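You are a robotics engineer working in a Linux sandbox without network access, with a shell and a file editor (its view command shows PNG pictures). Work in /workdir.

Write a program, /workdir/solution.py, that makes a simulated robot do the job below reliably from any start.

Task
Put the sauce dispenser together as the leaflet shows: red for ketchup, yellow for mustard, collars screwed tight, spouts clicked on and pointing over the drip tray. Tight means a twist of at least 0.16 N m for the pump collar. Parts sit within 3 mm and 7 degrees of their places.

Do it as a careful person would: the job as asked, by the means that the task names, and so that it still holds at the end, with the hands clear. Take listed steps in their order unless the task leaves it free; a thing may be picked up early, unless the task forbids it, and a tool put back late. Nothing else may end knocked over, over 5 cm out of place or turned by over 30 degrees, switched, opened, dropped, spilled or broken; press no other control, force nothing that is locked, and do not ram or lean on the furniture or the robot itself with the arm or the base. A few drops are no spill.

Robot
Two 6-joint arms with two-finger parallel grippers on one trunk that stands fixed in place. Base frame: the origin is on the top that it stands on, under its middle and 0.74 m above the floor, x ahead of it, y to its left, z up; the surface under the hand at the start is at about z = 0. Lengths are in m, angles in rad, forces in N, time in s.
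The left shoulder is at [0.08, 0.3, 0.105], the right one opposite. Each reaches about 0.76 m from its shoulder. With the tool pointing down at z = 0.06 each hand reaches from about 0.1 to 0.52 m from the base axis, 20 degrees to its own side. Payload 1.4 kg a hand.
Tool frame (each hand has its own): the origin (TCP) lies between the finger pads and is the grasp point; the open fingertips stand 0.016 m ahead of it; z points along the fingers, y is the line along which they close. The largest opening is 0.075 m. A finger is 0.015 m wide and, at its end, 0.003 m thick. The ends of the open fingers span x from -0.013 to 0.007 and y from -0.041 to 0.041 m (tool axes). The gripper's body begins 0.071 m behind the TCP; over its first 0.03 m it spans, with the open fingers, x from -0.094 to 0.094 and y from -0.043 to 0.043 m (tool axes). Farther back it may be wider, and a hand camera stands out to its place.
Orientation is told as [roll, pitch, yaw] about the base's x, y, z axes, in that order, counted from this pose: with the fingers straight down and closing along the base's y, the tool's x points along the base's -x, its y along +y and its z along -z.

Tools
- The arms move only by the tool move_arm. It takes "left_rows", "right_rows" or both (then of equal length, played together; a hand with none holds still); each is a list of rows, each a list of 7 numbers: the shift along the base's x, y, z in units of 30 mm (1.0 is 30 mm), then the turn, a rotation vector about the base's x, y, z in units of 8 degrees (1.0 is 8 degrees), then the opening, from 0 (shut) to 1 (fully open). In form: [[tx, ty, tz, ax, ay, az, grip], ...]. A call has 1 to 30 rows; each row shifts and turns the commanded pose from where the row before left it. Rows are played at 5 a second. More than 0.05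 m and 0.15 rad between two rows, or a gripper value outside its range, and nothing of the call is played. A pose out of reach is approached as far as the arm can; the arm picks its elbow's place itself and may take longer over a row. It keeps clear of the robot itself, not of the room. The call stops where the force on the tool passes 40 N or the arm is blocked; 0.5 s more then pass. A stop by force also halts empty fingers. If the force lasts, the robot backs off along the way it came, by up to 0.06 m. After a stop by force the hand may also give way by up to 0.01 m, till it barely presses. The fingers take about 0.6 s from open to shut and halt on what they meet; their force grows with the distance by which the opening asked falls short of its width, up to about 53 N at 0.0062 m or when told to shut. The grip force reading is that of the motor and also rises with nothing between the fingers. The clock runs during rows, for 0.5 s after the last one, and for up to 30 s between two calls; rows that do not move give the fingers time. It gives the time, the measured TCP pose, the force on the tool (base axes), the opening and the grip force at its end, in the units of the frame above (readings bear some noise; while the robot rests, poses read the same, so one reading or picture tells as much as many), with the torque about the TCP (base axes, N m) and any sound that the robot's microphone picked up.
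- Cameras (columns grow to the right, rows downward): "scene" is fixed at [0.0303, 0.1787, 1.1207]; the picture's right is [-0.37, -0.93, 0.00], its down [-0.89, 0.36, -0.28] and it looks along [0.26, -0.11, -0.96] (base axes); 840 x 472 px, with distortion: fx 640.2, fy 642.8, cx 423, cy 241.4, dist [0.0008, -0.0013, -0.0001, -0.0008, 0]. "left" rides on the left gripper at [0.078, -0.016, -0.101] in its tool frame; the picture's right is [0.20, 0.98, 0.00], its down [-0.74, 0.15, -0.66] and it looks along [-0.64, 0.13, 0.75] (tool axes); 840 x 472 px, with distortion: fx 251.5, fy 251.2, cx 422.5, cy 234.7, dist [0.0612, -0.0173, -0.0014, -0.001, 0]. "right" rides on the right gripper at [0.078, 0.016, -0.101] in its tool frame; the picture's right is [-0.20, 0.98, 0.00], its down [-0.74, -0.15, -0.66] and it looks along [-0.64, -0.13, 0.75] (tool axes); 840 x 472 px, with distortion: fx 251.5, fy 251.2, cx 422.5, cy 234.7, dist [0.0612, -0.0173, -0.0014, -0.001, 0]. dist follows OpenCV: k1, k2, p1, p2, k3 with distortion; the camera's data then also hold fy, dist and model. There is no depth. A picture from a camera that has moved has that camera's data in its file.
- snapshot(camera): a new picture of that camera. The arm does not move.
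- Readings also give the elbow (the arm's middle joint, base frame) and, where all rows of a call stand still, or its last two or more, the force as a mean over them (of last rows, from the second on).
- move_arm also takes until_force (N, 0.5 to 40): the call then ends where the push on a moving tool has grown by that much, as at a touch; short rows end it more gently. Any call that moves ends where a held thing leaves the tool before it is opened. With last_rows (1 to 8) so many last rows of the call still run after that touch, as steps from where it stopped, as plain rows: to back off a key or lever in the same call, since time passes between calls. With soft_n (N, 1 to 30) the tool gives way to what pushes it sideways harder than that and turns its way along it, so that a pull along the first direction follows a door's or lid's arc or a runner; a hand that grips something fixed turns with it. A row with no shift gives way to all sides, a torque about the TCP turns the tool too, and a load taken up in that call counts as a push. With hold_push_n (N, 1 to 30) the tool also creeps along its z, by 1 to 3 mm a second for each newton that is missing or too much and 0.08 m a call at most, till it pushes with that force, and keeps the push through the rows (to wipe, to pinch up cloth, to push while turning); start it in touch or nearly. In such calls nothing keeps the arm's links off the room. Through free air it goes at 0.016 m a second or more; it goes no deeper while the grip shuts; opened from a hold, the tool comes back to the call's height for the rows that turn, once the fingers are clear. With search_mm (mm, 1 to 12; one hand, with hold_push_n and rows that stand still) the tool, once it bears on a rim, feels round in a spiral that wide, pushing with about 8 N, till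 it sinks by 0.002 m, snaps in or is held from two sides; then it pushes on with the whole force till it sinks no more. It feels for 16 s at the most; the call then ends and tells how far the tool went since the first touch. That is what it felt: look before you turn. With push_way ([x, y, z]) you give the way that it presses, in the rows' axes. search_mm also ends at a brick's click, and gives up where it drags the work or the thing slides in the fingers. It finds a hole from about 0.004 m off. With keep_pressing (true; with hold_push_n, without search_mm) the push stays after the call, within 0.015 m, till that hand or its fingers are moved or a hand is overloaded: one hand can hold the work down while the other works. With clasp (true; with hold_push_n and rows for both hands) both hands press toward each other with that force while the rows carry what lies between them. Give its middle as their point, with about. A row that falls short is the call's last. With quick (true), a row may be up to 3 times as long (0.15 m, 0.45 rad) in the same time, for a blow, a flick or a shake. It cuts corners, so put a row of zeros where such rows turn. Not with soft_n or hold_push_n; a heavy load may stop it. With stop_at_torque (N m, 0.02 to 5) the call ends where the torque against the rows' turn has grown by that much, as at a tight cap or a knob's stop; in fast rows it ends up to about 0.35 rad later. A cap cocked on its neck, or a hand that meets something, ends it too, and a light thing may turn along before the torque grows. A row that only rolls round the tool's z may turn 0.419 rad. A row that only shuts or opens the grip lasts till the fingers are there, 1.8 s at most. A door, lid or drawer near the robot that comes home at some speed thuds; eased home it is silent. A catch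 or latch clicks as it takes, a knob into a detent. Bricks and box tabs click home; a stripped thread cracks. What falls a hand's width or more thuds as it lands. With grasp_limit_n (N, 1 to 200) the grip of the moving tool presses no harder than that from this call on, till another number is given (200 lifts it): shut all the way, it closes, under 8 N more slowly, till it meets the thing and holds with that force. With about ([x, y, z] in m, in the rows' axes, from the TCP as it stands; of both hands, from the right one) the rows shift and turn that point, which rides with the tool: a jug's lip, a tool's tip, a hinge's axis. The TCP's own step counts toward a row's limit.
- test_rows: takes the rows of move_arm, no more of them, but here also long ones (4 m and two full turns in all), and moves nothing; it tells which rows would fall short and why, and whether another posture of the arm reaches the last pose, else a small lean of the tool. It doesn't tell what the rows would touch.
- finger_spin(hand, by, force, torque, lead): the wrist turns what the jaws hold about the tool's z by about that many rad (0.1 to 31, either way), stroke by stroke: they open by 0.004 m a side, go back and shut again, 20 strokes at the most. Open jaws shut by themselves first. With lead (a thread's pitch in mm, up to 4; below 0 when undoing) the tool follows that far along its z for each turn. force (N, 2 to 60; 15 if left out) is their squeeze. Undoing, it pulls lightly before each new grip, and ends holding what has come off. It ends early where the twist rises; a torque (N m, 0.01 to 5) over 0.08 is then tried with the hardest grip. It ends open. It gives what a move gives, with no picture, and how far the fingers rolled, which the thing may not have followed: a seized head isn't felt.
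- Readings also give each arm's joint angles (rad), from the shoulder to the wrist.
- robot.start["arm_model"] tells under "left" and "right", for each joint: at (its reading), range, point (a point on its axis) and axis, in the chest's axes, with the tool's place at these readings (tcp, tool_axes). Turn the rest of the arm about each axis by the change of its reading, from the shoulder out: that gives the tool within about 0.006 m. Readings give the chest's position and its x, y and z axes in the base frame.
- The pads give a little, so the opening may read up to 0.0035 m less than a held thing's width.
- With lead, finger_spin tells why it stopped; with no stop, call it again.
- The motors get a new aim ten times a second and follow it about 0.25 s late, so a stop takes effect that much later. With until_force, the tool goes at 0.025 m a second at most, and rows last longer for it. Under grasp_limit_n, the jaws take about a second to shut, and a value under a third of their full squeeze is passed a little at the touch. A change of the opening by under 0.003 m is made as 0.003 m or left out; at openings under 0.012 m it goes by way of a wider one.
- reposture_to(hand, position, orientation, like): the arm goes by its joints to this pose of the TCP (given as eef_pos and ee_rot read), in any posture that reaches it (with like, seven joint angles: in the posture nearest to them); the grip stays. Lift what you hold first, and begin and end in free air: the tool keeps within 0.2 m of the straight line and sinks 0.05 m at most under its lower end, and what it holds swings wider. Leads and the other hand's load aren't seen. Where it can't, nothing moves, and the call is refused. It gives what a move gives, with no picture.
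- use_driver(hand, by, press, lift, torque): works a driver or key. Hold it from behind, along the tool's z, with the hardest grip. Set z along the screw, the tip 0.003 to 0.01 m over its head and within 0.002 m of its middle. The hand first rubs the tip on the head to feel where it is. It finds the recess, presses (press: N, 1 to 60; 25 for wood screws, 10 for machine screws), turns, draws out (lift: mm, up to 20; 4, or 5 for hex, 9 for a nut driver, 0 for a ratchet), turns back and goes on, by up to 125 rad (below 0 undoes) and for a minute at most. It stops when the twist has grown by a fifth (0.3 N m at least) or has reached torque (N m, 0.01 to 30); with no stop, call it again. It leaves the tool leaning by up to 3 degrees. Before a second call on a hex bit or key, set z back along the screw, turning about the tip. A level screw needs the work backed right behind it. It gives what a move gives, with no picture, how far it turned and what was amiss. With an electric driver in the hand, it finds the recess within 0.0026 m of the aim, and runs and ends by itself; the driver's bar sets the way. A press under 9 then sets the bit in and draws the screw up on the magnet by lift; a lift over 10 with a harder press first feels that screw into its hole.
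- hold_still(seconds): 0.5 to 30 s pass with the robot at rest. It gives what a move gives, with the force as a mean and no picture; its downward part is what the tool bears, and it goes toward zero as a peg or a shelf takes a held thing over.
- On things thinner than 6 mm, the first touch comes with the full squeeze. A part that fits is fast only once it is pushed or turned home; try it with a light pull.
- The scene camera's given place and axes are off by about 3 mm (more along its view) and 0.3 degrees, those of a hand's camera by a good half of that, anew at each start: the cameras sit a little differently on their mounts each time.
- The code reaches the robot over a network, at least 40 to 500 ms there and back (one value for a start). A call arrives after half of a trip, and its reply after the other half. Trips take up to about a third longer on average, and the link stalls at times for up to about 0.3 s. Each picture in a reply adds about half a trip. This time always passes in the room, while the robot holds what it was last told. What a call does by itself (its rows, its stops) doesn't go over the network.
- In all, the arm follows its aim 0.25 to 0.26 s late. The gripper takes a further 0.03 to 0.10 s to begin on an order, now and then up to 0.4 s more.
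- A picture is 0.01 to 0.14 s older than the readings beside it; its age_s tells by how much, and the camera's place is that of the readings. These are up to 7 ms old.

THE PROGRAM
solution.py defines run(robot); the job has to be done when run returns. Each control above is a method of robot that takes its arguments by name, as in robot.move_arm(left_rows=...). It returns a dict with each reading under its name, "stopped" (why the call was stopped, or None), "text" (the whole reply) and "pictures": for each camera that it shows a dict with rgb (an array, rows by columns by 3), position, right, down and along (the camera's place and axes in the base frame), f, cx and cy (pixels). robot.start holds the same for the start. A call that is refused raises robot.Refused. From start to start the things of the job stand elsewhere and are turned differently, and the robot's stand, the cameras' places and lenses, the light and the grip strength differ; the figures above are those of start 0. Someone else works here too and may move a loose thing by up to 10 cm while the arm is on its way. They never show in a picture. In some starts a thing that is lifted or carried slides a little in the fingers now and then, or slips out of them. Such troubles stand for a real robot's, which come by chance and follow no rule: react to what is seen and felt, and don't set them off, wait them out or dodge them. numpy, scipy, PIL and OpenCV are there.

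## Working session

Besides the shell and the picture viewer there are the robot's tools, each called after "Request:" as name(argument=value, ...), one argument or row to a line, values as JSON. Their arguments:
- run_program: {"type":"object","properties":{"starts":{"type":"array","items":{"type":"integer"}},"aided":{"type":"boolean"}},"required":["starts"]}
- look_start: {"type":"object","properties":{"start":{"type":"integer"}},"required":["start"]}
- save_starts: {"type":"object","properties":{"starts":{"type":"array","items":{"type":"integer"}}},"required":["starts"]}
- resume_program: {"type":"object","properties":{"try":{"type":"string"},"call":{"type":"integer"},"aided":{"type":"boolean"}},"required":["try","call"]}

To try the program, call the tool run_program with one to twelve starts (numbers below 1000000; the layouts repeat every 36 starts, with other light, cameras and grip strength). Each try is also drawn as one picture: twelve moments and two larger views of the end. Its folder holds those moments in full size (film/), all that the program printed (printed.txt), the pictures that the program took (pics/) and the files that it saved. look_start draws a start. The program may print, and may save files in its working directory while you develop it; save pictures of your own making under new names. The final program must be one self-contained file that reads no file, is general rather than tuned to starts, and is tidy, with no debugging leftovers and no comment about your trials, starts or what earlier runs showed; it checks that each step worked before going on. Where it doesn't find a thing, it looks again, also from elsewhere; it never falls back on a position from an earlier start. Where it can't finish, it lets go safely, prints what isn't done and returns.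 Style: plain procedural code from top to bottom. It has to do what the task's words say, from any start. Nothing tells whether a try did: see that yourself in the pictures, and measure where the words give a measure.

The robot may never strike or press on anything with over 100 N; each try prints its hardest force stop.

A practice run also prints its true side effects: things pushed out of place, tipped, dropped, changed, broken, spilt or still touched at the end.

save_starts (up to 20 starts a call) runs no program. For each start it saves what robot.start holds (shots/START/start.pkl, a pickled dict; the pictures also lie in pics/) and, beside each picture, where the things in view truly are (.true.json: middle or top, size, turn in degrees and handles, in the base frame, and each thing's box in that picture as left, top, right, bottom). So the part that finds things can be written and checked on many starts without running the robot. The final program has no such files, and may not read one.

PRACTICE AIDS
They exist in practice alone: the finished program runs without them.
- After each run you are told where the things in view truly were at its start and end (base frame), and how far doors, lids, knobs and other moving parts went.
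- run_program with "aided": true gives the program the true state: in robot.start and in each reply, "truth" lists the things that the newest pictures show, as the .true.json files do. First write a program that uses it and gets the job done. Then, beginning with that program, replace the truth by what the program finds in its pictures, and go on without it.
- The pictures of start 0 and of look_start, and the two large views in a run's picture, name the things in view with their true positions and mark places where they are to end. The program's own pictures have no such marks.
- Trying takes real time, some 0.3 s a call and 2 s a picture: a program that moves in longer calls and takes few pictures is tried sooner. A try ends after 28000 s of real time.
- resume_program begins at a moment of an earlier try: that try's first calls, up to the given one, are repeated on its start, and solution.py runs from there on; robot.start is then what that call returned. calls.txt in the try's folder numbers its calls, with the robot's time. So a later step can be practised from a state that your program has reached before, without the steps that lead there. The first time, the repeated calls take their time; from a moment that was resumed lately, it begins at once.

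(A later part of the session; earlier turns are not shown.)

```bash
cd /workdir; wc -l src/*; cat src/a_head.py src/b_shapes.py src/c_arm.py
```

```text
    74 src/a_head.py
   168 src/b_shapes.py
   111 src/c_arm.py
   164 src/d_motion.py
   246 src/e_sight.py
   114 src/f_plan.py
   303 src/g_find.py
   130 src/h_calib.py
   189 src/i_grasp.py
   644 src/j_handle.py
   165 src/k_job.py
  2308 total
"""Assembles the sauce dispenser in the leaflet's order.

Poses are 4x4 matrices in a frame whose z = 0 is the table top. The scene camera maps
the table, the hand cameras calibrate the arms on that map, and every part is then
picked, lined up over its place by sight, fitted and checked.
"""
from itertools import combinations
from types import SimpleNamespace

import cv2
import numpy as np
from scipy import ndimage
from scipy.linalg import block_diag
from scipy.spatial.transform import Rotation

MM, DEG = 0.001, np.pi / 180
SIDE, OTHER = {"left": 1.0, "right": -1.0}, {"left": "right", "right": "left"}
S = SimpleNamespace()  # all that the program knows about the robot and the table


# ---------------------------------------------------------------- geometry

def shift(x=0.0, y=0.0, z=0.0):
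    T = np.tile(np.eye(4), np.broadcast(x, y, z).shape + (1, 1))
    T[..., 0, 3], T[..., 1, 3], T[..., 2, 3] = x, y, z
    return T


def turn(axis, angle):
    i, j = {"x": (1, 2), "y": (2, 0), "z": (0, 1)}[axis]
    T = np.tile(np.eye(4), np.shape(angle) + (1, 1))
    T[..., i, i] = T[..., j, j] = np.cos(angle)
    T[..., j, i], T[..., i, j] = np.sin(angle), -np.sin(angle)
    return T


def pose(place, axes):
    T = shift(*place)
    T[:3, :3] = axes
    return T


def apply(T, points):
    return points @ np.swapaxes(T[..., :3, :3], -1, -2) + (T[..., None, :3, 3] if T.ndim > 2 else T[:3, 3])


def nudged(T, step):
    """T shifted by step[:3] and turned about its own origin by step[3:], in the outer axes."""
    return pose(T[:3, 3] + step[:3], cv2.Rodrigues(np.array(step[3:], float))[0] @ T[:3, :3])


def difference(T, origin):
    """The step that nudges origin to T."""
    return np.r_[T[:3, 3] - origin[:3, 3], Rotation.from_matrix(T[:3, :3] @ origin[:3, :3].T).as_rotvec()]


def axes_along(direction):
    z = direction / norm(direction)
    x = np.cross([0, 1, 0] if abs(z[1]) < 0.9 else [1, 0, 0], z)
    x /= norm(x)
    return np.array([x, np.cross(z, x), z]).T


def heading(T):
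    return np.arctan2(T[1, 0], T[0, 0])


def leaning(T):
    return np.arccos(np.clip(T[2, 2], -1, 1))


inv, norm = np.linalg.inv, np.linalg.norm
DOWN = turn("y", np.pi)


# ---------------------------------------------------------------- the parts' shapes (mm)

def solid(form, T, size):
    return SimpleNamespace(form=form, T=T, back=inv(T), size=np.array(size, float) * MM)


def cylinder(radius, z0, z1, x=0, y=0, top=None):
    return solid("cylinder", shift(x * MM, y * MM, z0 * MM), [radius, top or radius, z1 - z0])


def tube(radius, a, b):
    along = np.subtract(b, a)
    return solid("cylinder", pose(np.multiply(a, MM), axes_along(along)), [radius, radius, norm(along)])


def box(low, high):
    return solid("box", shift(*np.add(low, high) / 2 * MM), np.subtract(high, low) / 2)


def ring(radius, z, x=0, y=0):
    return solid("ring", shift(x * MM, y * MM, z * MM), [radius])


def rim(x, y, z):
    return solid("rim", shift(z=z * MM), [x, y, 0])


SHAPES = {
    "dispenser": [box([-115, -18.4, 0], [115, 81.6, 90]), box([-99.7, -81.5, 0], [99.7, -18.4, 10.3])]
    + [s for x in (-60, 60) for s in (cylinder(24, 90, 104, x, 31.6), ring(18.4, 104, x, 31.6))],
    "tray": [box([-93.6, -23.6, 2.5], [93.6, 23.6, 22]), rim(92, 22, 22)],
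    "barrel": [cylinder(18, 2.3, 75), cylinder(23, 75, 79), cylinder(18, 79, 97), ring(13.9, 97),
               cylinder(15.8, 0, 2.3, top=18)],
    "ball": [solid("sphere", shift(z=9.5 * MM), [9.5])],
    "spring": [cylinder(12.7, 0.3, 39.7)],
    "plunger": [cylinder(10.8, 0, 2.3, top=13), cylinder(13, 2.3, 16), cylinder(6.8, 16, 78), cylinder(6.8, 78, 80, top=5)],
    "collar": [cylinder(29, 0, 18.7), cylinder(29, 18.7, 23, top=23.7), cylinder(23.7, 23, 40), ring(7.4, 40)],
    "spout": [cylinder(17, 0, 26), cylinder(17, 26, 30, top=14), tube(4.2, [0, 0, 19.5], [0, -73, 19.5]),
              tube(4.2, [0, -73, 19.5], [0, -81, 9.3])],
    "rest": [box([-50, -20, 0], [50, 20, 14])],
}
NOZZLE = np.r_[np.linspace([0, -22, 19.5], [0, -70, 19.5], 13), np.linspace([0, -74, 18], [0, -79, 12], 3)] * MM  # its middle line
LABELS = {"red": box([-105, -18.7, 50], [-15, -18.4, 75]), "yellow": box([15, -18.7, 50], [105, -18.4, 75])}
SHAPES["dispenser"] += LABELS.values()
PLACES = {"front": shift(0, -51.7 * MM), "red": shift(-60 * MM, 31.6 * MM), "yellow": shift(60 * MM, 31.6 * MM)}

ANGLES = (np.arange(48) + 0.5) * 2 * np.pi / 48
CIRCLE = np.c_[np.cos(ANGLES), np.sin(ANGLES), 0 * ANGLES]
CORNERS = np.array([[x, y, z] for x in (-1, 1) for y in (-1, 1) for z in (-1, 1)], float)
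BOX_EDGES = [(a, b) for a in CORNERS for b in CORNERS if (b >= a).all() and (b - a).sum() == 2]
RIM_EDGES = [(a, b) for a, b in BOX_EDGES if b[2] < 0]


def corners(s):
    """Points whose convex hull is the solid."""
    if s.form == "box":
        return apply(s.T, np.vstack([np.linspace(a, b, 9) for a, b in BOX_EDGES]) * s.size)
    if s.form == "sphere":
        return apply(s.T, np.vstack([CIRCLE[::3] * np.cos(a) + [0, 0, np.sin(a)] for a in np.arange(-3, 4) / 2]) * s.size)
    return apply(s.T, np.vstack([CIRCLE[::2] * s.size[0], CIRCLE[::2] * s.size[1] + [0, 0, s.size[2]]]))


SOLIDS = {kind: [s for s in shape if s.form not in ("ring", "rim")] for kind, shape in SHAPES.items()}  # the others are mere edges
HULLS = {kind: [corners(s) for s in solids] for kind, solids in SOLIDS.items()}
POINTS = {kind: np.vstack(hulls) for kind, hulls in HULLS.items()}
MIDDLE = {kind: (points.min(0) + points.max(0)) / 2 for kind, points in POINTS.items()}
RADIUS = {kind: norm(points - MIDDLE[kind], axis=1).max() for kind, points in POINTS.items()}


def on_its_side(kind, slope):
    T = turn("y", (90 - slope) * DEG) @ shift(*-MIDDLE[kind])
    return shift(z=-apply(T, POINTS[kind])[:, 2].min()) @ T


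LYING = {kind: on_its_side(kind, slope) for kind, slope in (("barrel", 3.9), ("plunger", -5.7), ("spring", 0), ("collar", 0))}


def distance_to(kind, points):
    """Signed distance of points (in the part's frame) from the part."""
    nearest = np.full(points.shape[:-1], np.inf)
    for s in SOLIDS[kind]:
        p = apply(s.back, points)
        if s.form == "box":
            d = abs(p) - s.size
        elif s.form == "sphere":
            d = norm(p, axis=-1, keepdims=True) - s.size
        else:
            d = np.stack([norm(p[..., :2], axis=-1) - s.size[:2].max(), abs(p[..., 2] - s.size[2] / 2) - s.size[2] / 2], -1)
        nearest = np.minimum(nearest, norm(np.maximum(d, 0), axis=-1) + np.minimum(d.max(-1), 0))
    return nearest


def hides(kind, points, eye):
    """Which points the part hides from the eye (all in the part's frame)."""
    hidden = np.zeros(len(points), bool)
    for s in SOLIDS[kind]:
        p = apply(s.back, points)
        ray = apply(s.back, eye) - p + 1e-12
        enter, leave = np.zeros(len(p)), np.ones(len(p))
        slabs = []
        if s.form == "box":
            slabs = [(k, 2e-5 - s.size[k], s.size[k] - 2e-5) for k in range(3)]
        else:
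            n = 3 if s.form == "sphere" else 2
            a, b = (ray[:, :n] ** 2).sum(1), (p[:, :n] * ray[:, :n]).sum(1)
            root = np.sqrt(np.maximum(b * b - a * ((p[:, :n] ** 2).sum(1) - (s.size[:2].min() - 2e-4) ** 2), 0))
            enter, leave = np.maximum(enter, (-b - root) / a), np.minimum(leave, (root - b) / a)
            if n == 2:
                slabs = [(2, 2e-5, s.size[2] - 2e-5)]
        for k, low, high in slabs:
            t0, t1 = (low - p[:, k]) / ray[:, k], (high - p[:, k]) / ray[:, k]
            enter, leave = np.maximum(enter, np.minimum(t0, t1)), np.minimum(leave, np.maximum(t0, t1))
        hidden |= leave > enter + 1e-6
    return hidden


def mirrored_horizon(eye):
    """On a mirror ball of radius 1: the border of the part that doesn't show the table."""
    normals = eye / norm(eye) + CIRCLE
    return normals / norm(normals, axis=1, keepdims=True)


def outline(kind, eye):
    """The part's edges and silhouette as seen from the eye: points, and steps to their neighbours."""
    points, steps = [], []
    for s in SHAPES[kind]:
        e = apply(s.back, eye)
        rings, lines = [], []
        if s.form == "ring":
            rings = [CIRCLE * s.size]
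        elif s.form == "sphere":
            rings = [mirrored_horizon(e) * s.size]
        elif s.form in ("box", "rim"):
            lines = np.array(BOX_EDGES if s.form == "box" else RIM_EDGES) * s.size
        else:
            rings = [CIRCLE * s.size[0], CIRCLE * s.size[1] + [0, 0, s.size[2]]]
            for side in (-1, 1):
                a = np.arctan2(e[1], e[0]) + side * np.arccos(min(1, s.size[0] / (norm(e[:2]) + 1e-9)))
                out = np.array([np.cos(a), np.sin(a), 0])
                lines.append((out * s.size[0], out * s.size[1] + [0, 0, s.size[2]]))
        for r in rings:
            points.append(apply(s.T, r))
            steps.append((np.roll(r, -1, 0) - np.roll(r, 1, 0)) / 2 @ s.T[:3, :3].T)
        for a, b in lines:
            n = min(int(norm(b - a) / (2.5 * MM)), 40)
            if n:
                points.append(apply(s.T, a + (b - a) * (np.arange(n)[:, None] + 0.5) / n))
                steps.append(np.tile(s.T[:3, :3] @ (b - a) / n, (n, 1)))
    return np.vstack(points), np.vstack(steps)


def new_thing(kind, colour):
    """state is loose, held or fitted; a fitted part has a place, and a seat in the dispenser's frame."""
    return SimpleNamespace(kind=kind, colour=colour, T=np.eye(4), state="loose", place=None, may_lie=False, sought=False)


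def middle_of(thing):
    return apply(thing.T, MIDDLE[thing.kind])


def lowest(thing):
    return apply(thing.T, POINTS[thing.kind])[:, 2].min()


def lying(T):
    return leaning(T) > 45 * DEG


# ---------------------------------------------------------------- the arms

# Joints: base, shoulder, elbow, wrist pitch, wrist yaw, roll.
SHOULDER, UPPER_ARM, FOREARM, FOREARM_BEND, WRIST = shift(0.02, 0, 0.1053), 0.264, 0.2522, 0.2405, 0.0742
TCP_ON_WRIST = shift(0.0445, 0, 0.166)
JOINT_LOW = np.array([-2.58, -1.535, 0.3, -1.535, -1.535, -2.059])
JOINT_HIGH = np.array([2.58, 2.059, 3.05, 1.535, 1.535, 2.059])
FRICTION = np.array([6.5, 22, 17, 22, 15, 11]) * 1e-3  # how far a moving joint trails its command
DROOP = np.array([0, -4, 1, -1, 0, 0]) * 1e-3  # where the command lies when friction bears nothing
KICK = np.array([14, 40, 31, 39, 30, 24]) * 1e-3  # the short pulse that just frees a joint
JUMP = np.array([3, 3.5, 4, 2.5, 2, 2.5]) * 1e-3  # how unevenly it then moves
STIFFNESS = np.array([80, 80, 80, 10, 10, 10.0])
SAG = np.array([0.4, 0.4, 0.7]) * DEG
FULL_OPENING = 0.075
# Calibration of an arm: joint offsets, shift of its base, shift and turn of its camera.
ARM_DOUBT = np.r_[np.array([0.5, 0.5, 0.5, 3, 3, 3]) * DEG, [15 * MM] * 3, [1.5 * MM] * 3, [0.2 * DEG] * 3]


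def base_of(hand):
    return np.array([0.06, 0.3 * SIDE[hand], 0.0])


def links(hand, q):
    """Frames at the shoulder, the elbow, the wrist's pitch joint, its middle, and the tool."""
    shoulder = shift(*base_of(hand)) @ turn("z", q[..., 0]) @ SHOULDER @ turn("y", q[..., 1])
    elbow = shoulder @ shift(z=UPPER_ARM) @ turn("y", q[..., 2] - FOREARM_BEND)
    pitch = elbow @ shift(z=FOREARM) @ turn("y", q[..., 3] + FOREARM_BEND)
    wrist = pitch @ shift(z=WRIST)
    return shoulder, elbow, pitch, wrist, wrist @ turn("x", -q[..., 4]) @ turn("z", -q[..., 5]) @ TCP_ON_WRIST


def solve_joints(hand, T):
    """Inverse of links(). For a pose out of reach, the elbow comes out beyond its range."""
    w = (T @ inv(TCP_ON_WRIST))[..., :3, 3] - base_of(hand)
    swing = np.arctan2(w[..., 1], w[..., 0])
    local = turn("z", -swing) @ T
    pitch = np.arctan2(local[..., 0, 2], local[..., 2, 2]) % (2 * np.pi)
    x = np.hypot(w[..., 0], w[..., 1]) - SHOULDER[0, 3] - WRIST * np.sin(pitch)
    z = w[..., 2] - SHOULDER[2, 3] - WRIST * np.cos(pitch)
    cosine = (x * x + z * z - UPPER_ARM ** 2 - FOREARM ** 2) / (2 * UPPER_ARM * FOREARM)
    bend = np.arccos(np.clip(cosine, -1, 1))
    lift = np.arctan2(x, z) - np.arctan2(FOREARM * np.sin(bend), UPPER_ARM + FOREARM * np.cos(bend))
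    return np.stack([swing, lift, bend + FOREARM_BEND, pitch - lift - bend - FOREARM_BEND,
                     np.arcsin(np.clip(local[..., 1, 2], -1, 1)), -np.arctan2(local[..., 1, 0], local[..., 1, 1])], -1)


def joint_room(q):
    return np.minimum(q - JOINT_LOW, JOINT_HIGH - q).min(-1)


def joint_error(q, calibration):
    """True joint angles less the read ones."""
    lever = np.sin(np.cumsum(q[..., 1:4], -1) - [0, FOREARM_BEND, 0])
    error = np.zeros(q.shape) + calibration[:6]
    error[..., 1:4] += SAG * lever @ np.array([[0.6, 0, 0], [0.4, 1, 0], [0, 0, 1]])
    return error


def true_links(hand, q, calibration=None):
    calibration = S.calibration[hand] if calibration is None else calibration
    base = S.slack[hand] @ shift(*calibration[6:9])
    return [base @ T for T in links(hand, q + joint_error(q, calibration))]


def tool_at(hand, q):
    return true_links(hand, q)[-1]


def joints_for(hand, T):
    """The joint readings at which the tool truly stands at T."""
    calibration = S.calibration[hand]
    q = solve_joints(hand, shift(*-calibration[6:9]) @ inv(S.slack[hand]) @ T)
    return q - joint_error(q - joint_error(q, calibration), calibration)


def camera_at(hand, q, calibration):
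    return true_links(hand, q, calibration)[-1] @ nudged(S.mount[hand], calibration[9:])


def jacobian(hand, point):
    """How a point that rides on the tool shifts and turns with each joint."""
    frames = tool_at(hand, S.q[hand] + np.vstack([np.zeros(6), np.eye(6) * 1e-5])) @ shift(*point)
    return np.array([difference(T, frames[0]) for T in frames[1:]]).T / 1e-5


# Balls (x, y, z, radius in mm) that fill the robot. A finger's y counts from its pad.
FINGER_BALLS = np.array([[2, 1, 12, 4], [2, 1, 3, 5], [-7, 1, 2, 5], [1, 2, -12, 7], [-14, 2, -12, 7],
                         [-2, 5, -28, 10], [-20, 5, -28, 10], [-5, 10, -45, 13], [-28, 10, -45, 13],
                         [-7, 12, -60, 14], [-30, 12, -60, 14], [-55, 12, -62, 14]]) * MM
BODY_BALLS = np.array([[x, y, -80, 18] for x in (-10, -44, -78) for y in (-28, 0, 28)]
                      + [[-44.5, 0, z, 34] for z in (-112, -140, -170)]
                      + [[84, -17, -107, 17], [52, -12, -114, 11], [25, -8, -120, 11], [0, -4, -125, 11]]) * MM
LINK_BALLS = [np.array(balls) * MM for balls in (
    [[0, 0, -50, 48], [0, 0, 0, 50], [0, 0, 60, 42], [0, 0, 115, 38], [0, 0, 170, 42], [0, 0, 220, 52]],
    [[0, 0, 0, 54], [-40, 0, 40, 45], [-45, 0, 90, 38], [-32, 0, 140, 36], [-18, 0, 190, 38]],
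    [[0, 0, 0, 46]], [[-55, 0, -5, 42]])]
ARM_BALL_COUNT = sum(len(balls) for balls in LINK_BALLS)
TRUNK_BALLS = np.array([[0, 0, 15, 52]] + [[min(0, (100 - z) * 0.325), 0, z, 42 if z < 120 else 30] for z in range(60, 900, 30)]) * MM


def hand_balls(hand, opening):
    finger = FINGER_BALLS + [0, opening / 2, 0, 0]
    return np.vstack([finger, finger * [1, -1, 1, 1], BODY_BALLS * [1, SIDE[hand], 1, 1]])


def arm_balls(hand, q, on_tool):
    groups = LINK_BALLS + [on_tool]
    centres = [apply(T, balls[:, :3]) for T, balls in zip(true_links(hand, q), groups)]
    return np.concatenate(centres, -2), np.concatenate([balls[:, 3] for balls in groups])
```

```bash
cd /workdir; cat src/j_handle.py
```

```text
# ---------------------------------------------------------------- picking up and setting down

class Setback(Exception):
    """Something didn't go as planned; the step is taken up again."""


def need(condition, trouble):
    if not condition:
        raise Setback(trouble)


def go_to(hand, tool):
    """Travels to a tool pose. What pictures told of the arm's error doesn't hold there."""
    S.slack[hand] = np.eye(4)
    take_readings(S.reply)
    arrived = travel(hand, joints_for(hand, tool))
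    if S.held[hand]:
        need(holding(hand), f"the {S.held[hand].kind} slipped out of the fingers")
    need(arrived, "no free way for the arm")


def add_slack(view, correction):
    """Corrects where the picture's camera, and with it the hand, is believed to be."""
    hand = view.camera
    S.slack[hand], view.T = correction @ S.slack[hand], correction @ view.T
    if S.held[hand]:
        S.held[hand].T = correction @ S.held[hand].T


def see_loose(hand, thing, lift=1.5):
    """Finds the thing in the hand's picture. Gives how far from its supposed place it is.

    lift: by how many mm the hand's height over the table is in doubt.
    """
    view = look(hand)
    find_nozzle(view, thing)
    before, floor = thing.T, lowest(thing)
    if floor > 3.5 * MM and thing.kind != "ball":
        score = match = fit_near(view, thing, before, before, [3, 3, 3, 3, 3, 2 if thing.kind in HEADINGS else 0.01])
    else:
        mask_known([view], thing)
        middle, fits = middle_of(thing), []
        for angle in (0, np.pi) if lying(before) and thing.kind != "spring" else (0,):
            start = shift(*middle) @ turn("z", angle) @ shift(*-middle) @ before
            thing.T = climb([view], thing, start)
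            fits.append((fit_resting(view, thing, start, lift) - 0.1 * bool(angle), thing.T))
        match, thing.T = max(fits, key=lambda fit: fit[0])
        score = evidence([view], thing, thing.T)[0]
        level = shift(z=floor - lowest(thing))
        add_slack(view, level)
        thing.T = level @ thing.T
    log("  loose", thing.kind, round(score, 2), round(match, 2), difference(thing.T, before)[:3] / MM, "err", terr(thing))  #DEV
    mark("loose", view)  #DEV
    if match < 0.3 or score + match < 0.55:
        S.ghosts.append((thing.kind, before[:3, 3]))
        lose(thing)
        raise Setback(f"the {thing.kind} is no longer where it was")
    return norm(thing.T[:3, 3] - before[:3, 3])


def holding(hand):
    return S.opening[hand] > max(PARTS[S.held[hand].kind].width - 5 * MM, 0.8 * MM)


def fit_held(view):
    """The pose near the believed one that lays the held part best over the picture, and how well it does."""
    thing, tool = S.held[view.camera], tool_now(view.camera)
    along = np.cross(tool[:3, 1], thing.T[:3, 2])
    grip = pose(tool[:3, 3], np.array([along, tool[:3, 1], np.cross(along, tool[:3, 1])]).T / [norm(along), 1, norm(along)])
    believed, fits = thing.T, []
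    for drop in (0,) if thing.kind == "tray" else (0, 3, 6, 10):
        thing.T = shift(z=-drop * MM) @ believed
        motion, match = refit(view, [thing], grip, PARTS[thing.kind].slop, np.zeros(6), 0 if drop or thing.kind in SHINY else 0.5)
        fits.append((motion @ thing.T, match - bool(drop) * (0.15 if thing.kind in SHINY else 0.04)))
    thing.T = believed
    return max(fits, key=lambda fit: fit[1])


def check_held(view, just_lifted=False):
    """Measures how the part sits in the fingers. Later on, it counts as slid only if that fits the picture clearly better."""
    thing, tool = S.held[view.camera], tool_now(view.camera)
    need(holding(view.camera), f"the {thing.kind} slipped out of the fingers")
    find_nozzle(view, thing)
    thing.in_hand, before = inv(tool) @ thing.T, refine(view, [thing], tool, [0.3] * 6, reaches=(2, 2))[1]
    for gain in (-1 if just_lifted else 0.1, 0.04, 0.04):
        T, match = fit_held(view)
        D.held = f"held {before:.2f} {match:.2f} {difference(T @ inv(thing.in_hand), tool) / [MM, MM, MM, DEG, DEG, DEG]}" if gain != 0.04 else D.held  #DEV
        if match < before + gain:
            break
        log("    slid?", round(before, 2), round(match, 2), difference(T, thing.T) / [MM, MM, MM, DEG, DEG, DEG]) if gain > 0 else mark("held", view)  #DEV
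        thing.T, thing.in_hand, before = T, inv(tool) @ T, match
    need(before > 0.3, f"the {thing.kind} doesn't sit in the fingers as it should")


def touch_table(hand):
    """Feels for the table with the fingertips, and corrects the hand's believed height by it."""
    tips = np.vstack([(FINGER_HULLS[0][:4] + [0, S.opening[hand] / 2, 0]) * [1, side, 1] for side in (-1, 1)])

    def height():
        return apply(tool_now(hand), tips)[:, 2].min()

    D.sunk = []  #DEV
    if not sink(hand, lambda: height() < -8 * MM) and height() < 5 * MM:
        log("  touched", D.sunk, round(height() / MM, 1), "slack", round(S.slack[hand][2, 3] / MM, 1))  #DEV
        S.slack[hand] = shift(z=-height()) @ S.slack[hand]


def squeezed(hand, thing, hold):
    """The thing's pose in the tool's frame once the pads have centred it and laid it flat."""
    in_hand = inv(tool_now(hand)) @ thing.T
    grip = shift(*(in_hand @ hold)[:3, 3])
    twist = np.cross((in_hand @ hold)[:3, 1], [0, 1, 0]) * (thing.kind != "ball")
    twist -= in_hand[:3, 2] * (twist @ in_hand[:3, 2]) * (thing.kind != "tray")
    return nudged(grip, np.r_[0, -grip[1, 3], 0, twist]) @ inv(grip) @ in_hand


def lift_clear(hand):
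    """Lifts what the hand holds off the table, or out of its place in the dispenser."""
    thing = S.held[hand]
    rise = approach_height(thing.kind) - thing.T[2, 3] if lowest(thing) > 20 * MM else 0
    return glide(hand, shift(z=max(rise, LIFT)) @ tool_now(hand))


def pick(plan):
    """Takes the thing and lifts it. Its frame is then the one that it is to have at the plan's goal."""
    hand, thing, how = plan.hand, plan.thing, PARTS[plan.thing.kind]
    hold, S.plan = inv(thing.T) @ plan.take, plan
    log("PICK", thing.kind, hand, round(plan.cost, 2), "tilt", round(np.arccos(-plan.take[2, 2]) / DEG), round(np.arccos(-plan.put[2, 2]) / DEG), "at", thing.T[:2, 3], "to", plan.goal[:3, 3], "lying" * int(lying(thing.T)))  #DEV
    park(OTHER[hand])
    set_grip(hand, how.opening)
    away = inv(plan.take) @ stand_off(hand, plan.take, thing)
    go_to(hand, plan.take @ away)
    need(see_loose(hand, thing) < 20 * MM, f"the {thing.kind} has been moved")
    settle(hand, thing.T @ hold @ away, 4 * MM)
    need(glide(hand, thing.T @ hold @ shift(*away[:3, 3] / 15), 7 * MM), f"the hand can't get to the {thing.kind}")
    feel = thing.kind == "ball" and lowest(thing) < 3.5 * MM
    if feel:
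        touch_table(hand)
    need(see_loose(hand, thing, 0.01 if feel else 1.5) < 12 * MM, f"the {thing.kind} has been moved")
    settle(hand, thing.T @ hold)
    log("  miss", difference(thing.T @ hold, tool_now(hand))[:3] / MM)  #DEV
    need(norm(difference(thing.T @ hold, tool_now(hand))[:3]) < 4 * MM, f"the hand can't get to the {thing.kind}")
    set_grip(hand, 0, how.force)
    thing.in_hand, thing.state, S.held[hand] = squeezed(hand, thing, hold), "held", thing
    need(holding(hand) and S.opening[hand] < how.width + 4 * MM, f"the fingers missed the {thing.kind}")
    lift_clear(hand)
    need(holding(hand), f"the {thing.kind} slipped out of the fingers")
    if thing.kind != "ball":
        check_held(look(hand), just_lifted=True)
    log("  lifted", round(S.opening[hand] / MM, 1), D.held, "err", terr(thing))  #DEV
    thing.in_hand = thing.in_hand @ hold @ inv(plan.put) @ plan.goal
    take_readings(S.reply)


def sink(hand, done, steps=10):
    """Lets the hand down by the shoulder alone, a little at a time. True once done(), False if it meets something."""
    resync(hand)
    command, lever, stalls = S.q[hand] + DROOP, -jacobian(hand, np.zeros(3))[2, 1], 0
    for _ in range(steps):
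        if done() or stalls == 2:
            break
        before = tool_now(hand)[2, 3]
        command[1] = S.q[hand][1] + DROOP[1] + FRICTION[1] + 0.011 + 0.008 * stalls
        moved = send(hand, [command] * 2) and before - tool_now(hand)[2, 3] > lever * (0.003 + 0.003 * stalls)
        stalls = 0 if moved else stalls + 1 if S.synced[hand] else 2
        D.sunk.append(round(float(tool_now(hand)[2, 3] / MM), 1))  #DEV
    reached = done()
    relax(hand)
    return reached


def back_off(hand):
    return glide(hand, stand_off(hand, tool_now(hand))) or glide(hand, shift(z=BACK_OFF) @ tool_now(hand))


def let_go(hand):
    thing = S.held[hand]
    set_grip(hand, PARTS[thing.kind].opening)
    thing.state, S.held[hand] = "loose", None
    back_off(hand)


def set_down(hand, spot):
    thing = S.held[hand]
    go_to(hand, shift(z=LIFT) @ spot @ inv(thing.in_hand))
    if thing.kind != "ball":
        check_held(look(hand))
    over = shift(z=7 * MM) @ spot @ inv(thing.in_hand)
    glide(hand, over)
    settle(hand, over, 2 * MM)
    D.sunk = []  #DEV
    sink(hand, lambda: lowest(thing) < -8 * MM)
    log("  set down", D.sunk, thing.T[:3, 3])  #DEV
    let_go(hand)
    thing.T = nudged(spot, difference(thing.T, spot) * [1, 1, 0, 0, 0, 1])


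def put_aside(hand):
    """Sets what the hand holds down on the table, as it is held."""
    thing = S.held[hand]
    lift_clear(hand)
    ways = [(*ways_to_hold(hand, thing, spot, LIFT, inv(thing.in_hand)[None]), spot) for spot in free_spots(thing)]
    need(ways, f"no room to set the {thing.kind} down")
    cost, tool, spot = min(ways, key=lambda way: way[0][0])
    need(np.isfinite(cost[0]), f"no room to set the {thing.kind} down")
    thing.in_hand = inv(tool[0]) @ spot
    set_down(hand, spot)


# ---------------------------------------------------------------- fitting a part

def seat_of(kind, place):
    return PLACES[place] @ shift(z=PARTS[kind].seat)


def over_place(place, height):
    """The pose of the part that is being fitted, with its foot at that height."""
    return S.dispenser.T @ PLACES[place] @ shift(z=height) @ S.plan.aside


def fitted(kind, place):
    return next((t for t in S.things if t.state == "fitted" and t.kind == kind and t.place == place), None)


def past_held(view):
    """The picture without the pixels at and near what its hand holds."""
    thing, mask = S.held[view.camera], view.robot.astype(np.uint8)
    for pixels in silhouettes(view, thing.kind, thing.T) if thing else []:
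        paint(mask, pixels)
    return SimpleNamespace(**{**vars(view), "robot": cv2.dilate(mask, np.ones((5, 5))) > 0})


def take_bearings(hand, place, but=None):
    """Looks, and corrects the hand's believed pose by the dispenser in the picture."""
    view = look(hand)
    frame = S.dispenser.T @ PLACES[place] @ shift(z=0.1 * (place != "front"))
    undo = inv(S.slack[hand])
    add_slack(view, undo)
    marks = [S.dispenser] + [t for t in S.things if t.state == "fitted" and t.kind in ("barrel", "collar") and t is not but]
    motion, match = refit(past_held(view), marks, frame, [4, 4, 3, 0.5, 0.5, 0.7], difference(undo @ frame, frame))
    add_slack(view, inv(motion))
    D.bear = f"bear {match:.2f} {difference(motion @ frame, frame) / [MM, MM, MM, DEG, DEG, DEG]}"  #DEV
    if match < 0.45:
        mark("nobearing", view)  #DEV
        log(D.bear)  #DEV
        S.slack[hand] = np.eye(4)
        lose(S.dispenser)
        raise Setback("the dispenser is no longer where it was")
    return view


def find_mouth(view, kind, place):
    """The pose in which a part just meets its place: over the barrel's bore, or over the top of the rod."""
    mouth = over_place(place, PARTS[kind].entry)
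    if kind in ("collar", "spout"):
        plunger, upright = fitted("plunger", place), S.dispenser.T @ seat_of("plunger", place)
        fit_near(view, plunger, upright, upright, [0.6, 0.6, 0.3, 1.5, 1.5, 0.01], 0.4)
        mouth[:2, 3] = apply(plunger.T, POINTS["plunger"].max(0) * [0, 0, 1])[:2]
        log("  rod", (mouth[:2, 3] - upright[:2, 3]) / MM)  #DEV
    return mouth


def sinking_slope(hand):
    """The way that the held part's foot takes when the shoulder alone moves, for each unit of height."""
    arc = jacobian(hand, S.held[hand].in_hand[:3, 3])[:3, 1]
    return arc / arc[2]


def line_up(hand, place, goal, capture):
    """Brings the held part to a little over the goal, from where the shoulder alone will take it there."""
    thing = S.held[hand]
    tilt, spin = {"tray": (0.06, 0.09), "spout": (0.015, 0.03)}.get(thing.kind, (0.015, 0.003))
    within = np.clip(0.35 * capture, 0.45 * MM, 1 * MM)

    def state():
        slope, weights = sinking_slope(hand), np.diag([1, 1, 0.2, tilt, tilt, spin])
        weights[:2, 2] = -slope[:2]
        over = shift(*slope * 4.5 * MM) @ goal
        error = weights @ difference(over, thing.T)
        return over, weights, max(norm(error[:2]) / within, norm(error[2:]) / (0.9 * MM))

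    trims = 0  #DEV
    for looks in range(8):
        view = take_bearings(hand, place)
        if thing.kind not in SHINY:
            check_held(view)
        if state()[2] < 1 + 0.1 * looks:
            break
        S.synced[hand] &= looks % 3 != 2
        for _ in range(4):
            over, weights, miss = state()
            if miss < 0.9:
                break
            trims += 1  #DEV
            if norm(over[:3, 3] - thing.T[:3, 3]) > 8 * MM:
                glide(hand, over @ inv(thing.in_hand))
            else:
                trim(hand, over @ inv(thing.in_hand), thing.in_hand[:3, 3], weights)
    mark("hover", view)  #DEV
    log("  lined", looks, trims, round(state()[2], 1), D.bear, D.held, "rel", rel_err(thing))  #DEV
    need(holding(hand), f"the {thing.kind} slipped out of the fingers")
    need(state()[2] < 3, f"the {thing.kind} can't be lined up")


def search(hand, width):
    """Feels round in a spiral till the held part sinks into its hole."""
    take_readings(S.robot.move_arm(**{hand + "_rows": [[0.0] * 6 + [S.grip[hand]]] * 5}, hold_push_n=5, search_mm=width, push_way=[0, 0, -1]))
    S.command, S.synced = dict(S.q), dict.fromkeys(SIDE, False)


def come_down(hand, place, goal, capture):
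    """Takes the held part straight over the goal and lines it up there."""
    thing = S.held[hand]
    if thing.kind == "collar":
        settle(hand, shift(z=thing.T[2, 3] - goal[2, 3]) @ goal @ inv(thing.in_hand), 3 * MM)
    glide(hand, shift(z=9 * MM) @ goal @ inv(thing.in_hand))
    line_up(hand, place, goal, capture)


def enter(hand, place, view, mouth, depth, capture):
    """Feels the held part into the mouth. Each miss narrows down how wrong the pictures are, and so the next aim."""
    thing = S.held[hand]
    random = np.random.default_rng(0)
    ray = (mouth[:3, 3] - view.T[:3, 3]) / norm(mouth[:3, 3] - view.T[:3, 3])
    errors = (0.7 * random.standard_t(4, (1500, 3)) + 1.3 * random.standard_t(4, (1500, 1)) * ray) * MM
    odds, aim = np.ones(len(errors)), np.zeros(3)

    def inside():
        return thing.T[2, 3] < mouth[2, 3] + aim[2] - depth

    for _ in range(9):
        log("  high", D.bear, D.held, "rel", rel_err(thing), "aim", aim / MM)  #DEV
< truncated lines 335-337 >
...th[:3, 3], sinking_slope(hand)
        entered = sink(hand, inside)
        met = above + slope * (thing.T[2, 3] - mouth[2, 3] - above[2])
        log("  sunk", entered, D.sunk, (thing.T[:3, 3] - mouth[:3, 3]) / MM, met / MM)  #DEV
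        if not entered and capture < 1.2 * MM:
            search(hand, 7 if thing.kind == "spring" else 4)
            entered = inside() and norm(thing.T[:2, 3] - mouth[:2, 3]) < 9 * MM
            log("  searched", entered, (thing.T[:3, 3] - mouth[:3, 3]) / MM, rel_err(thing))  #DEV
        if entered:
            return aim * [1, 1, 0]
        true = met + errors
        odds *= (0.1 + ramp(norm(true[:, :2], axis=1) / capture, 0.6, 1.2)) / (1 + ((true[:, 2] + 0.7 * MM) / (1.5 * MM)) ** 2) ** 2
        chances = (norm(errors[:300, None, :2] - errors[:, :2], axis=2) < capture) @ odds
        aim = -np.r_[errors[chances.argmax(), :2], odds @ errors[:, 2] / odds.sum()]
        glide(hand, shift(z=16 * MM) @ tool_now(hand))
        check_held(take_bearings(hand, place))
    raise Setback(f"the {thing.kind} won't go into its place")


def lower(hand, goal):
    """Lowers the held part to the goal in short steps. Gives how far above it the part is stopped."""
    thing = S.held[hand]
    for _ in range(12):
        height = thing.T[2, 3] - goal[2, 3]
        step = min(height, 12 * MM)
        if height < 1.5 * MM:
            break
        glide(hand, shift(z=height - step) @ goal @ inv(thing.in_hand), 5 * MM)
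        if thing.T[2, 3] - goal[2, 3] > height - 0.3 * step:
            break
    log("  lowered", (thing.T[:3, 3] - goal[:3, 3]) / MM, S.reply[hand + "_force"])  #DEV
    return thing.T[2, 3] - goal[2, 3]


def push_command(hand, point, force):
    """The change of the joint commands that makes a point of the tool push down with the force."""
    return -force * jacobian(hand, point)[2] / STIFFNESS


# The tray's way in: toward its far end, toward the front, over the rim (mm); its far end's dip, its front's dip (shares of the whole).
TRAY_WAY = np.array([[-7, 6, 7, 0, 0], [-7, -4, 7, 0, 0], [-7, -4, 2, 1, 1], [8, -4, 2, 1, 1], [6, -4, -6, 0.5, 1], [2, 7, -5, 0.5, 1],
                     [0, 5, -5, 0.5, 0], [0, 0, -4, 0.5, 0]])


def lay_in(hand, place):
    """Feels the recess's rim with the tray, then slides it aslant against the far and the front wall and lays it flat."""
    tray, recess = S.held[hand], S.dispenser.T @ PLACES[place]
    edge = shift(inv(tray.in_hand)[0, 3], POINTS["tray"][:, 1].min())  # its bottom edge under the fingers
    far = -np.sign(edge[0, 3])

    def at(along, across, height, pitch, roll):
        return recess @ shift(far * along * MM, -across * MM, height * MM) @ edge @ turn("y", far * pitch * DEG) @ turn("x", roll * DEG) @ inv(edge)

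    def touch():
        D.sunk = []  #DEV
        sink(hand, lambda: (tray.T @ edge)[2, 3] < -4 * MM)
        mark("slid", look(hand)), log("  touch", D.sunk, (inv(recess) @ tray.T @ edge)[:3, 3] / MM, rel_err(tray), brief(truth_of(tray)))  #DEV
        return (tray.T @ edge)[2, 3] / MM

    rolls = np.array([12, 9, 6])
    roll = max(rolls[np.isfinite(strain(hand, at(0, 5, 6, 3, rolls) @ inv(tray.in_hand), 0, tray))], default=3)
    for _ in range(3):
        come_down(hand, place, at(*TRAY_WAY[0, :2], PARTS["tray"].entry / MM, 0, 0), PARTS["tray"].capture)
        rim = touch()
        for station in TRAY_WAY * [1, 1, 1, 5, roll] + [0, 0, rim, 0, 0]:
            for _ in range(2):
                glide(hand, at(*station) @ inv(tray.in_hand), 3 * MM)
            log("  slid", station, difference(inv(recess) @ tray.T @ edge, edge) / [MM, MM, MM, DEG, DEG, DEG], S.reply[hand + "_force"])  #DEV
        if touch() < rim - 3.5:
            return
        glide(hand, shift(z=25 * MM) @ tool_now(hand))
        check_held(take_bearings(hand, place))
    raise Setback("the tray won't go into its recess")


def click_on(hand):
    """Presses the spout down, harder and harder, till it clicks."""
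    foot, snaps = S.held[hand].in_hand[:3, 3], S.snaps
    for force in (3, 6, 9, 12, 15, 18, 21, 25, 29):
        down = np.linalg.solve(jacobian(hand, foot), [0, 0, -3 * MM, 0, 0, 0])
        resync(hand)
        send(hand, [S.q[hand] + DROOP + push_command(hand, foot, force) + down + (abs(down) > 0.002) * np.sign(down) * FRICTION] * 2)
        log("  press", force, S.reply[hand + "_force"], round(S.held[hand].T[2, 3] / MM, 1))  #DEV
        if S.snaps > snaps:
            break
    relax(hand)
    need(S.snaps > snaps, "the spout doesn't click on")


def check_seated(hand, thing, place):
    """Looks whether the part that was let go is in its place."""
    view = take_bearings(hand, place)
    if thing.kind in SHINY:
        barrel = fitted("barrel", place)
        match = refine(view, [barrel], barrel.T, [0.5] * 6, reaches=(2, 2))[1]
        log("  mouth", round(match, 2), D.bear)  #DEV
        mark("seated", view)  #DEV
        need(match > 0.4, f"the {thing.kind} didn't drop into the barrel")
        return
    thing.T = over_place(place, PARTS[thing.kind].seat + 9 * MM * (thing.kind == "collar"))
    find_nozzle(view, thing)
    start, tilt = thing.T, 5 if thing.kind == "collar" else 2
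    match = fit_near(view, thing, start, start, [1.5, 1.5, 3, tilt, tilt, 2 if thing.kind in HEADINGS else 0.01])
    off = difference(thing.T, start)
    log("  seated", round(match, 2), off / [MM, MM, MM, DEG, DEG, DEG], D.bear, brief(truth_of(thing)))  #DEV
    mark("seated", view)  #DEV
    rise = (apply(thing.T, POINTS[thing.kind]) - apply(start, POINTS[thing.kind]))[:, 2].max()
    need(match > 0.4 and norm(off[:2]) < 4 * MM and rise < (6 if thing.kind == "collar" else 4) * MM, f"the {thing.kind} isn't in its place")


def fit(hand, place):
    thing = S.held[hand]
    how = PARTS[thing.kind]
    go_to(hand, over_place(place, approach_height(thing.kind)) @ inv(thing.in_hand))
    view = take_bearings(hand, place)
    if thing.kind != "ball":
        check_held(view)
    mark("high", view)  #DEV
    if thing.kind == "tray":
        lay_in(hand, place)
    elif thing.kind == "ball":
        come_down(hand, place, over_place(place, how.entry), how.capture)
    else:
        aim = enter(hand, place, view, find_mouth(view, thing.kind, place), 6.5 * MM, how.capture)
        if thing.kind == "collar":
            aim = enter(hand, place, view, over_place(place, BARREL_MOUTH), 5 * MM, 0.8 * MM)
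        need(lower(hand, shift(*aim) @ over_place(place, how.release)) < 8 * MM, f"the {thing.kind} jams")
    if thing.kind == "spout":
        click_on(hand)
    let_go(hand)
    if thing.kind in SHINY:
        thing.T = over_place(place, how.seat)
    check_seated(hand, thing, place)
    if thing.kind != "collar":
        thing.T = over_place(place, how.seat)
    thing.state, thing.place, thing.seat = "fitted", place, inv(S.dispenser.T) @ thing.T


# ---------------------------------------------------------------- screwing a collar down

SCREW_OPENING, PITCH = 68 * MM, 3 * MM


def plan_strokes(collar, place):
    """The hand, the hold and the angles about the neck that give a long stroke."""
    angles, best = np.arange(-360, 360, 5) * DEG, None
    low, high = (S.dispenser.T @ seat_of("collar", place) @ shift(z=z) @ turn("z", angles[:72]) for z in (0, 11 * MM))
    for hand in SIDE:
        for hold in PARTS["collar"].holds[::2]:
            cost = np.max([strain(hand, tools, SCREW_OPENING, collar) for tools in (low @ hold, high @ hold)], axis=0)
            cost = np.tile(cost, 2)
            for count in (25, 21, 17, 13, 9, 6):
                worst = np.lib.stride_tricks.sliding_window_view(cost, count).max(1)
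                total = worst.min() + 25 / count + 0.5 * np.arccos(-hold[2, 2]) ** 2
                if np.isfinite(total) and (best is None or total < best.cost):
                    best = SimpleNamespace(cost=total, hand=hand, hold=hold, angles=angles[worst.argmin():][:count])
    need(best, "no hand can turn the collar")
    return best


def is_tight(hand, hold, idle):
    """Twists the collar with the full grip. True if it resists well beyond the idle torque of a free stroke."""
    set_grip(hand, 0)
    for _ in range(5):
        before = tool_now(hand)
        neck = shift(*(before @ inv(hold))[:3, 3])
        resync(hand)
        if not send(hand, leading(hand, joints_for(hand, neck @ turn("z", [-0.055]) @ inv(neck) @ before))):
            break
        gave, twist = -difference(tool_now(hand), before)[5], S.reply[hand + "_torque"][2]
        log("  twist", round(gave, 3), twist, idle)  #DEV
        if twist > max(idle, 0.1) + 0.3:
            return True
        if gave > 0.04 and twist < idle + 0.1:
            break
    return False


def screw_down(place):
    """Turns the collar clockwise in strokes. The light grip is a clutch: it slips rather than strip the thread."""
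    collar = fitted("collar", place)
    plan = plan_strokes(collar, place)
    hand, angles = plan.hand, plan.angles
    log("SCREW", hand, round(np.arccos(-plan.hold[2, 2]) / DEG), angles[[0, -1]] / DEG, round(plan.cost, 2))  #DEV
    seat = S.dispenser.T @ seat_of("collar", place)

    def upright():
        return shift(z=max(collar.T[2, 3] - seat[2, 3], 0)) @ seat

    def tools(angles):
        return upright() @ turn("z", angles) @ plan.hold

    def measure():
        view, before = take_bearings(hand, place, collar), collar.T
        match = fit_near(view, collar, upright(), upright(), [0.5, 0.5, 2, 1, 1, 0.01])
        mark("screw", view)  #DEV
        log("  collar", round(match, 2), round((collar.T[2, 3] - seat[2, 3]) / MM, 1), D.bear[:9], brief(truth_of(collar)))  #DEV
        collar.T = collar.T if match > 0.35 else before
        collar.seat = inv(S.dispenser.T) @ collar.T
        need(match > 0.35, "the collar can't be seen on its neck")
        return collar.T[2, 3] - seat[2, 3]

    park(OTHER[hand])
    set_grip(hand, SCREW_OPENING)
    half = len(angles) // 2
    go_to(hand, stand_off(hand, tools(angles[half]), collar))
    measure()
    need(glide(hand, tools(angles[half])), "the hand can't get to the collar")
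    back, smooth, tight, idle = angles[half:], True, False, []
    for stroke in range(int(2000 * DEG / np.ptp(angles))):
        follow(hand, joints_for(hand, tools(back[1::2])))
        if stroke % 3 == 0:
            settle(hand, tools(angles[-1]), 3 * MM)
            measure()
        settle(hand, tools(angles[-1]), 1.5 * MM)
        set_grip(hand, 0, 12)
        need(abs(S.opening[hand] - PARTS["collar"].width) < 5 * MM, "the fingers missed the collar")
        if not smooth or collar.T[2, 3] - seat[2, 3] < 2.5 * MM:
            tight = is_tight(hand, plan.hold, np.median(idle or 0.1))
            if tight:
                break
            set_grip(hand, 0, 12)
        resync(hand)
        smooth = send(hand, leading(hand, joints_for(hand, tools(angles[-2::-1]))) + push_command(hand, np.zeros(3), 3))
        idle.append(S.reply[hand + "_torque"][2])
        smooth = smooth and idle[-1] < 0.2
        log("  stroke", round(S.reply[hand + "_grasp_force"], 1), S.reply[hand + "_torque"], S.reply[hand + "_force"])  #DEV
        relax(hand)
        set_grip(hand, SCREW_OPENING)
        collar.T, back = shift(z=-PITCH * np.ptp(angles) / (2 * np.pi)) @ collar.T, angles
    relax(hand)
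    set_grip(hand, SCREW_OPENING)
    follow(hand, joints_for(hand, tools(angles[-2:half - 1:-1] if tight else angles[1:half + 1])))
    back_off(hand)
    need(tight and measure() < 4 * MM, "the collar isn't screwed down tight")
    collar.T, collar.seat = seat, seat_of("collar", place)


# ---------------------------------------------------------------- aiming a spout

def views_onto(part):
    """Pictures that may show a fitted part, with bearings taken: the scene camera's, then the hands' from place after place."""
    for hand in SIDE:
        park(hand)
    view = look("scene")
    motion, match = refine(view, [S.dispenser], S.dispenser.T, [3, 3, 0.1, 0.1, 0.1, 2])
    if match > 0.45:
        view.T = inv(motion) @ view.T
        yield view
    for hand in sorted(SIDE, key=lambda hand: abs(norm(part.T[:3, 3] - base_of(hand)) - 0.45)):
        S.slack[hand] = np.eye(4)
        for q in lookouts(hand, middle_of(part)):
            if travel(hand, q):
                yield take_bearings(hand, part.place)
        park(hand)


def measure_aim(spout):
    """By what angle a fitted spout is turned from pointing straight over the tray."""
    seat = S.dispenser.T @ seat_of("spout", spout.place)
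    for view in views_onto(spout):
        before = spout.T
        seen = find_nozzle(view, spout) > 0.3 and fit_near(view, spout, spout.T, spout.T, [1.5, 1.5, 1, 0.5, 0.5, 4]) > 0.55
        angle, spout.T = heading(inv(seat) @ spout.T), before
        log("  aim", view.camera, seen, round(angle / DEG, 1), brief(truth_of(spout)), brief(truth_of(S.dispenser))), mark("aim", view)  #DEV
        if seen:
            spout.T, spout.seat = seat @ turn("z", angle), seat_of("spout", spout.place) @ turn("z", angle)
            return angle
    raise Setback("the spout can't be seen on its rod")


def turn_spout(spout, angle):
    """Turns a fitted spout by the angle, or as far as a hand can in one hold."""
    take, plans = options(spout, spout.T, 0), []
    for most in (30, 20, 12, 6):
        goal = spout.T @ turn("z", np.clip(angle, -most * DEG, most * DEG))
        plans.append(cheapest(spout, take, options(spout, goal, 0), goal))
        plans[-1].cost += 10 * max(abs(angle) - most * DEG, 0)
    plan = S.plan = min(plans, key=lambda plan: plan.cost)
    hand, opening = plan.hand, PARTS["spout"].opening
    need(np.isfinite(plan.cost), "no hand can turn the spout")
    log("TURN", hand, round(plan.cost, 2), round(np.arccos(-plan.take[2, 2]) / DEG), round(angle / DEG, 1), round(heading(inv(spout.T) @ plan.goal) / DEG))  #DEV
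    park(OTHER[hand])
    set_grip(hand, opening)
    go_to(hand, stand_off(hand, plan.take, spout))
    for _ in range(2):
        take_bearings(hand, spout.place)
        settle(hand, plan.take)
    need(norm(difference(plan.take, tool_now(hand))[:3]) < 3 * MM, "the hand can't get to the spout")
    set_grip(hand, 0, 25)
    glide(hand, plan.put, 4 * MM)
    settle(hand, plan.put, tries=2)
    log("  turned", difference(tool_now(hand), plan.put) / [MM, MM, MM, DEG, DEG, DEG], S.reply[hand + "_force"], S.reply[hand + "_torque"])  #DEV
    relax(hand)
    set_grip(hand, opening)
    spout.T = plan.goal
    back_off(hand)


def aim_spouts():
    """Turns the fitted spouts on their rods till they point over the tray."""
    spouts = [thing for thing in S.things if thing.state == "fitted" and thing.kind == "spout"]
    for _ in range(8):
        angle, spout = max(((measure_aim(spout), spout) for spout in spouts), key=lambda aim: abs(aim[0]))
        if abs(angle) < 3.5 * DEG:
            return
        turn_spout(spout, -angle)
    raise Setback("a spout doesn't point over the tray")
```

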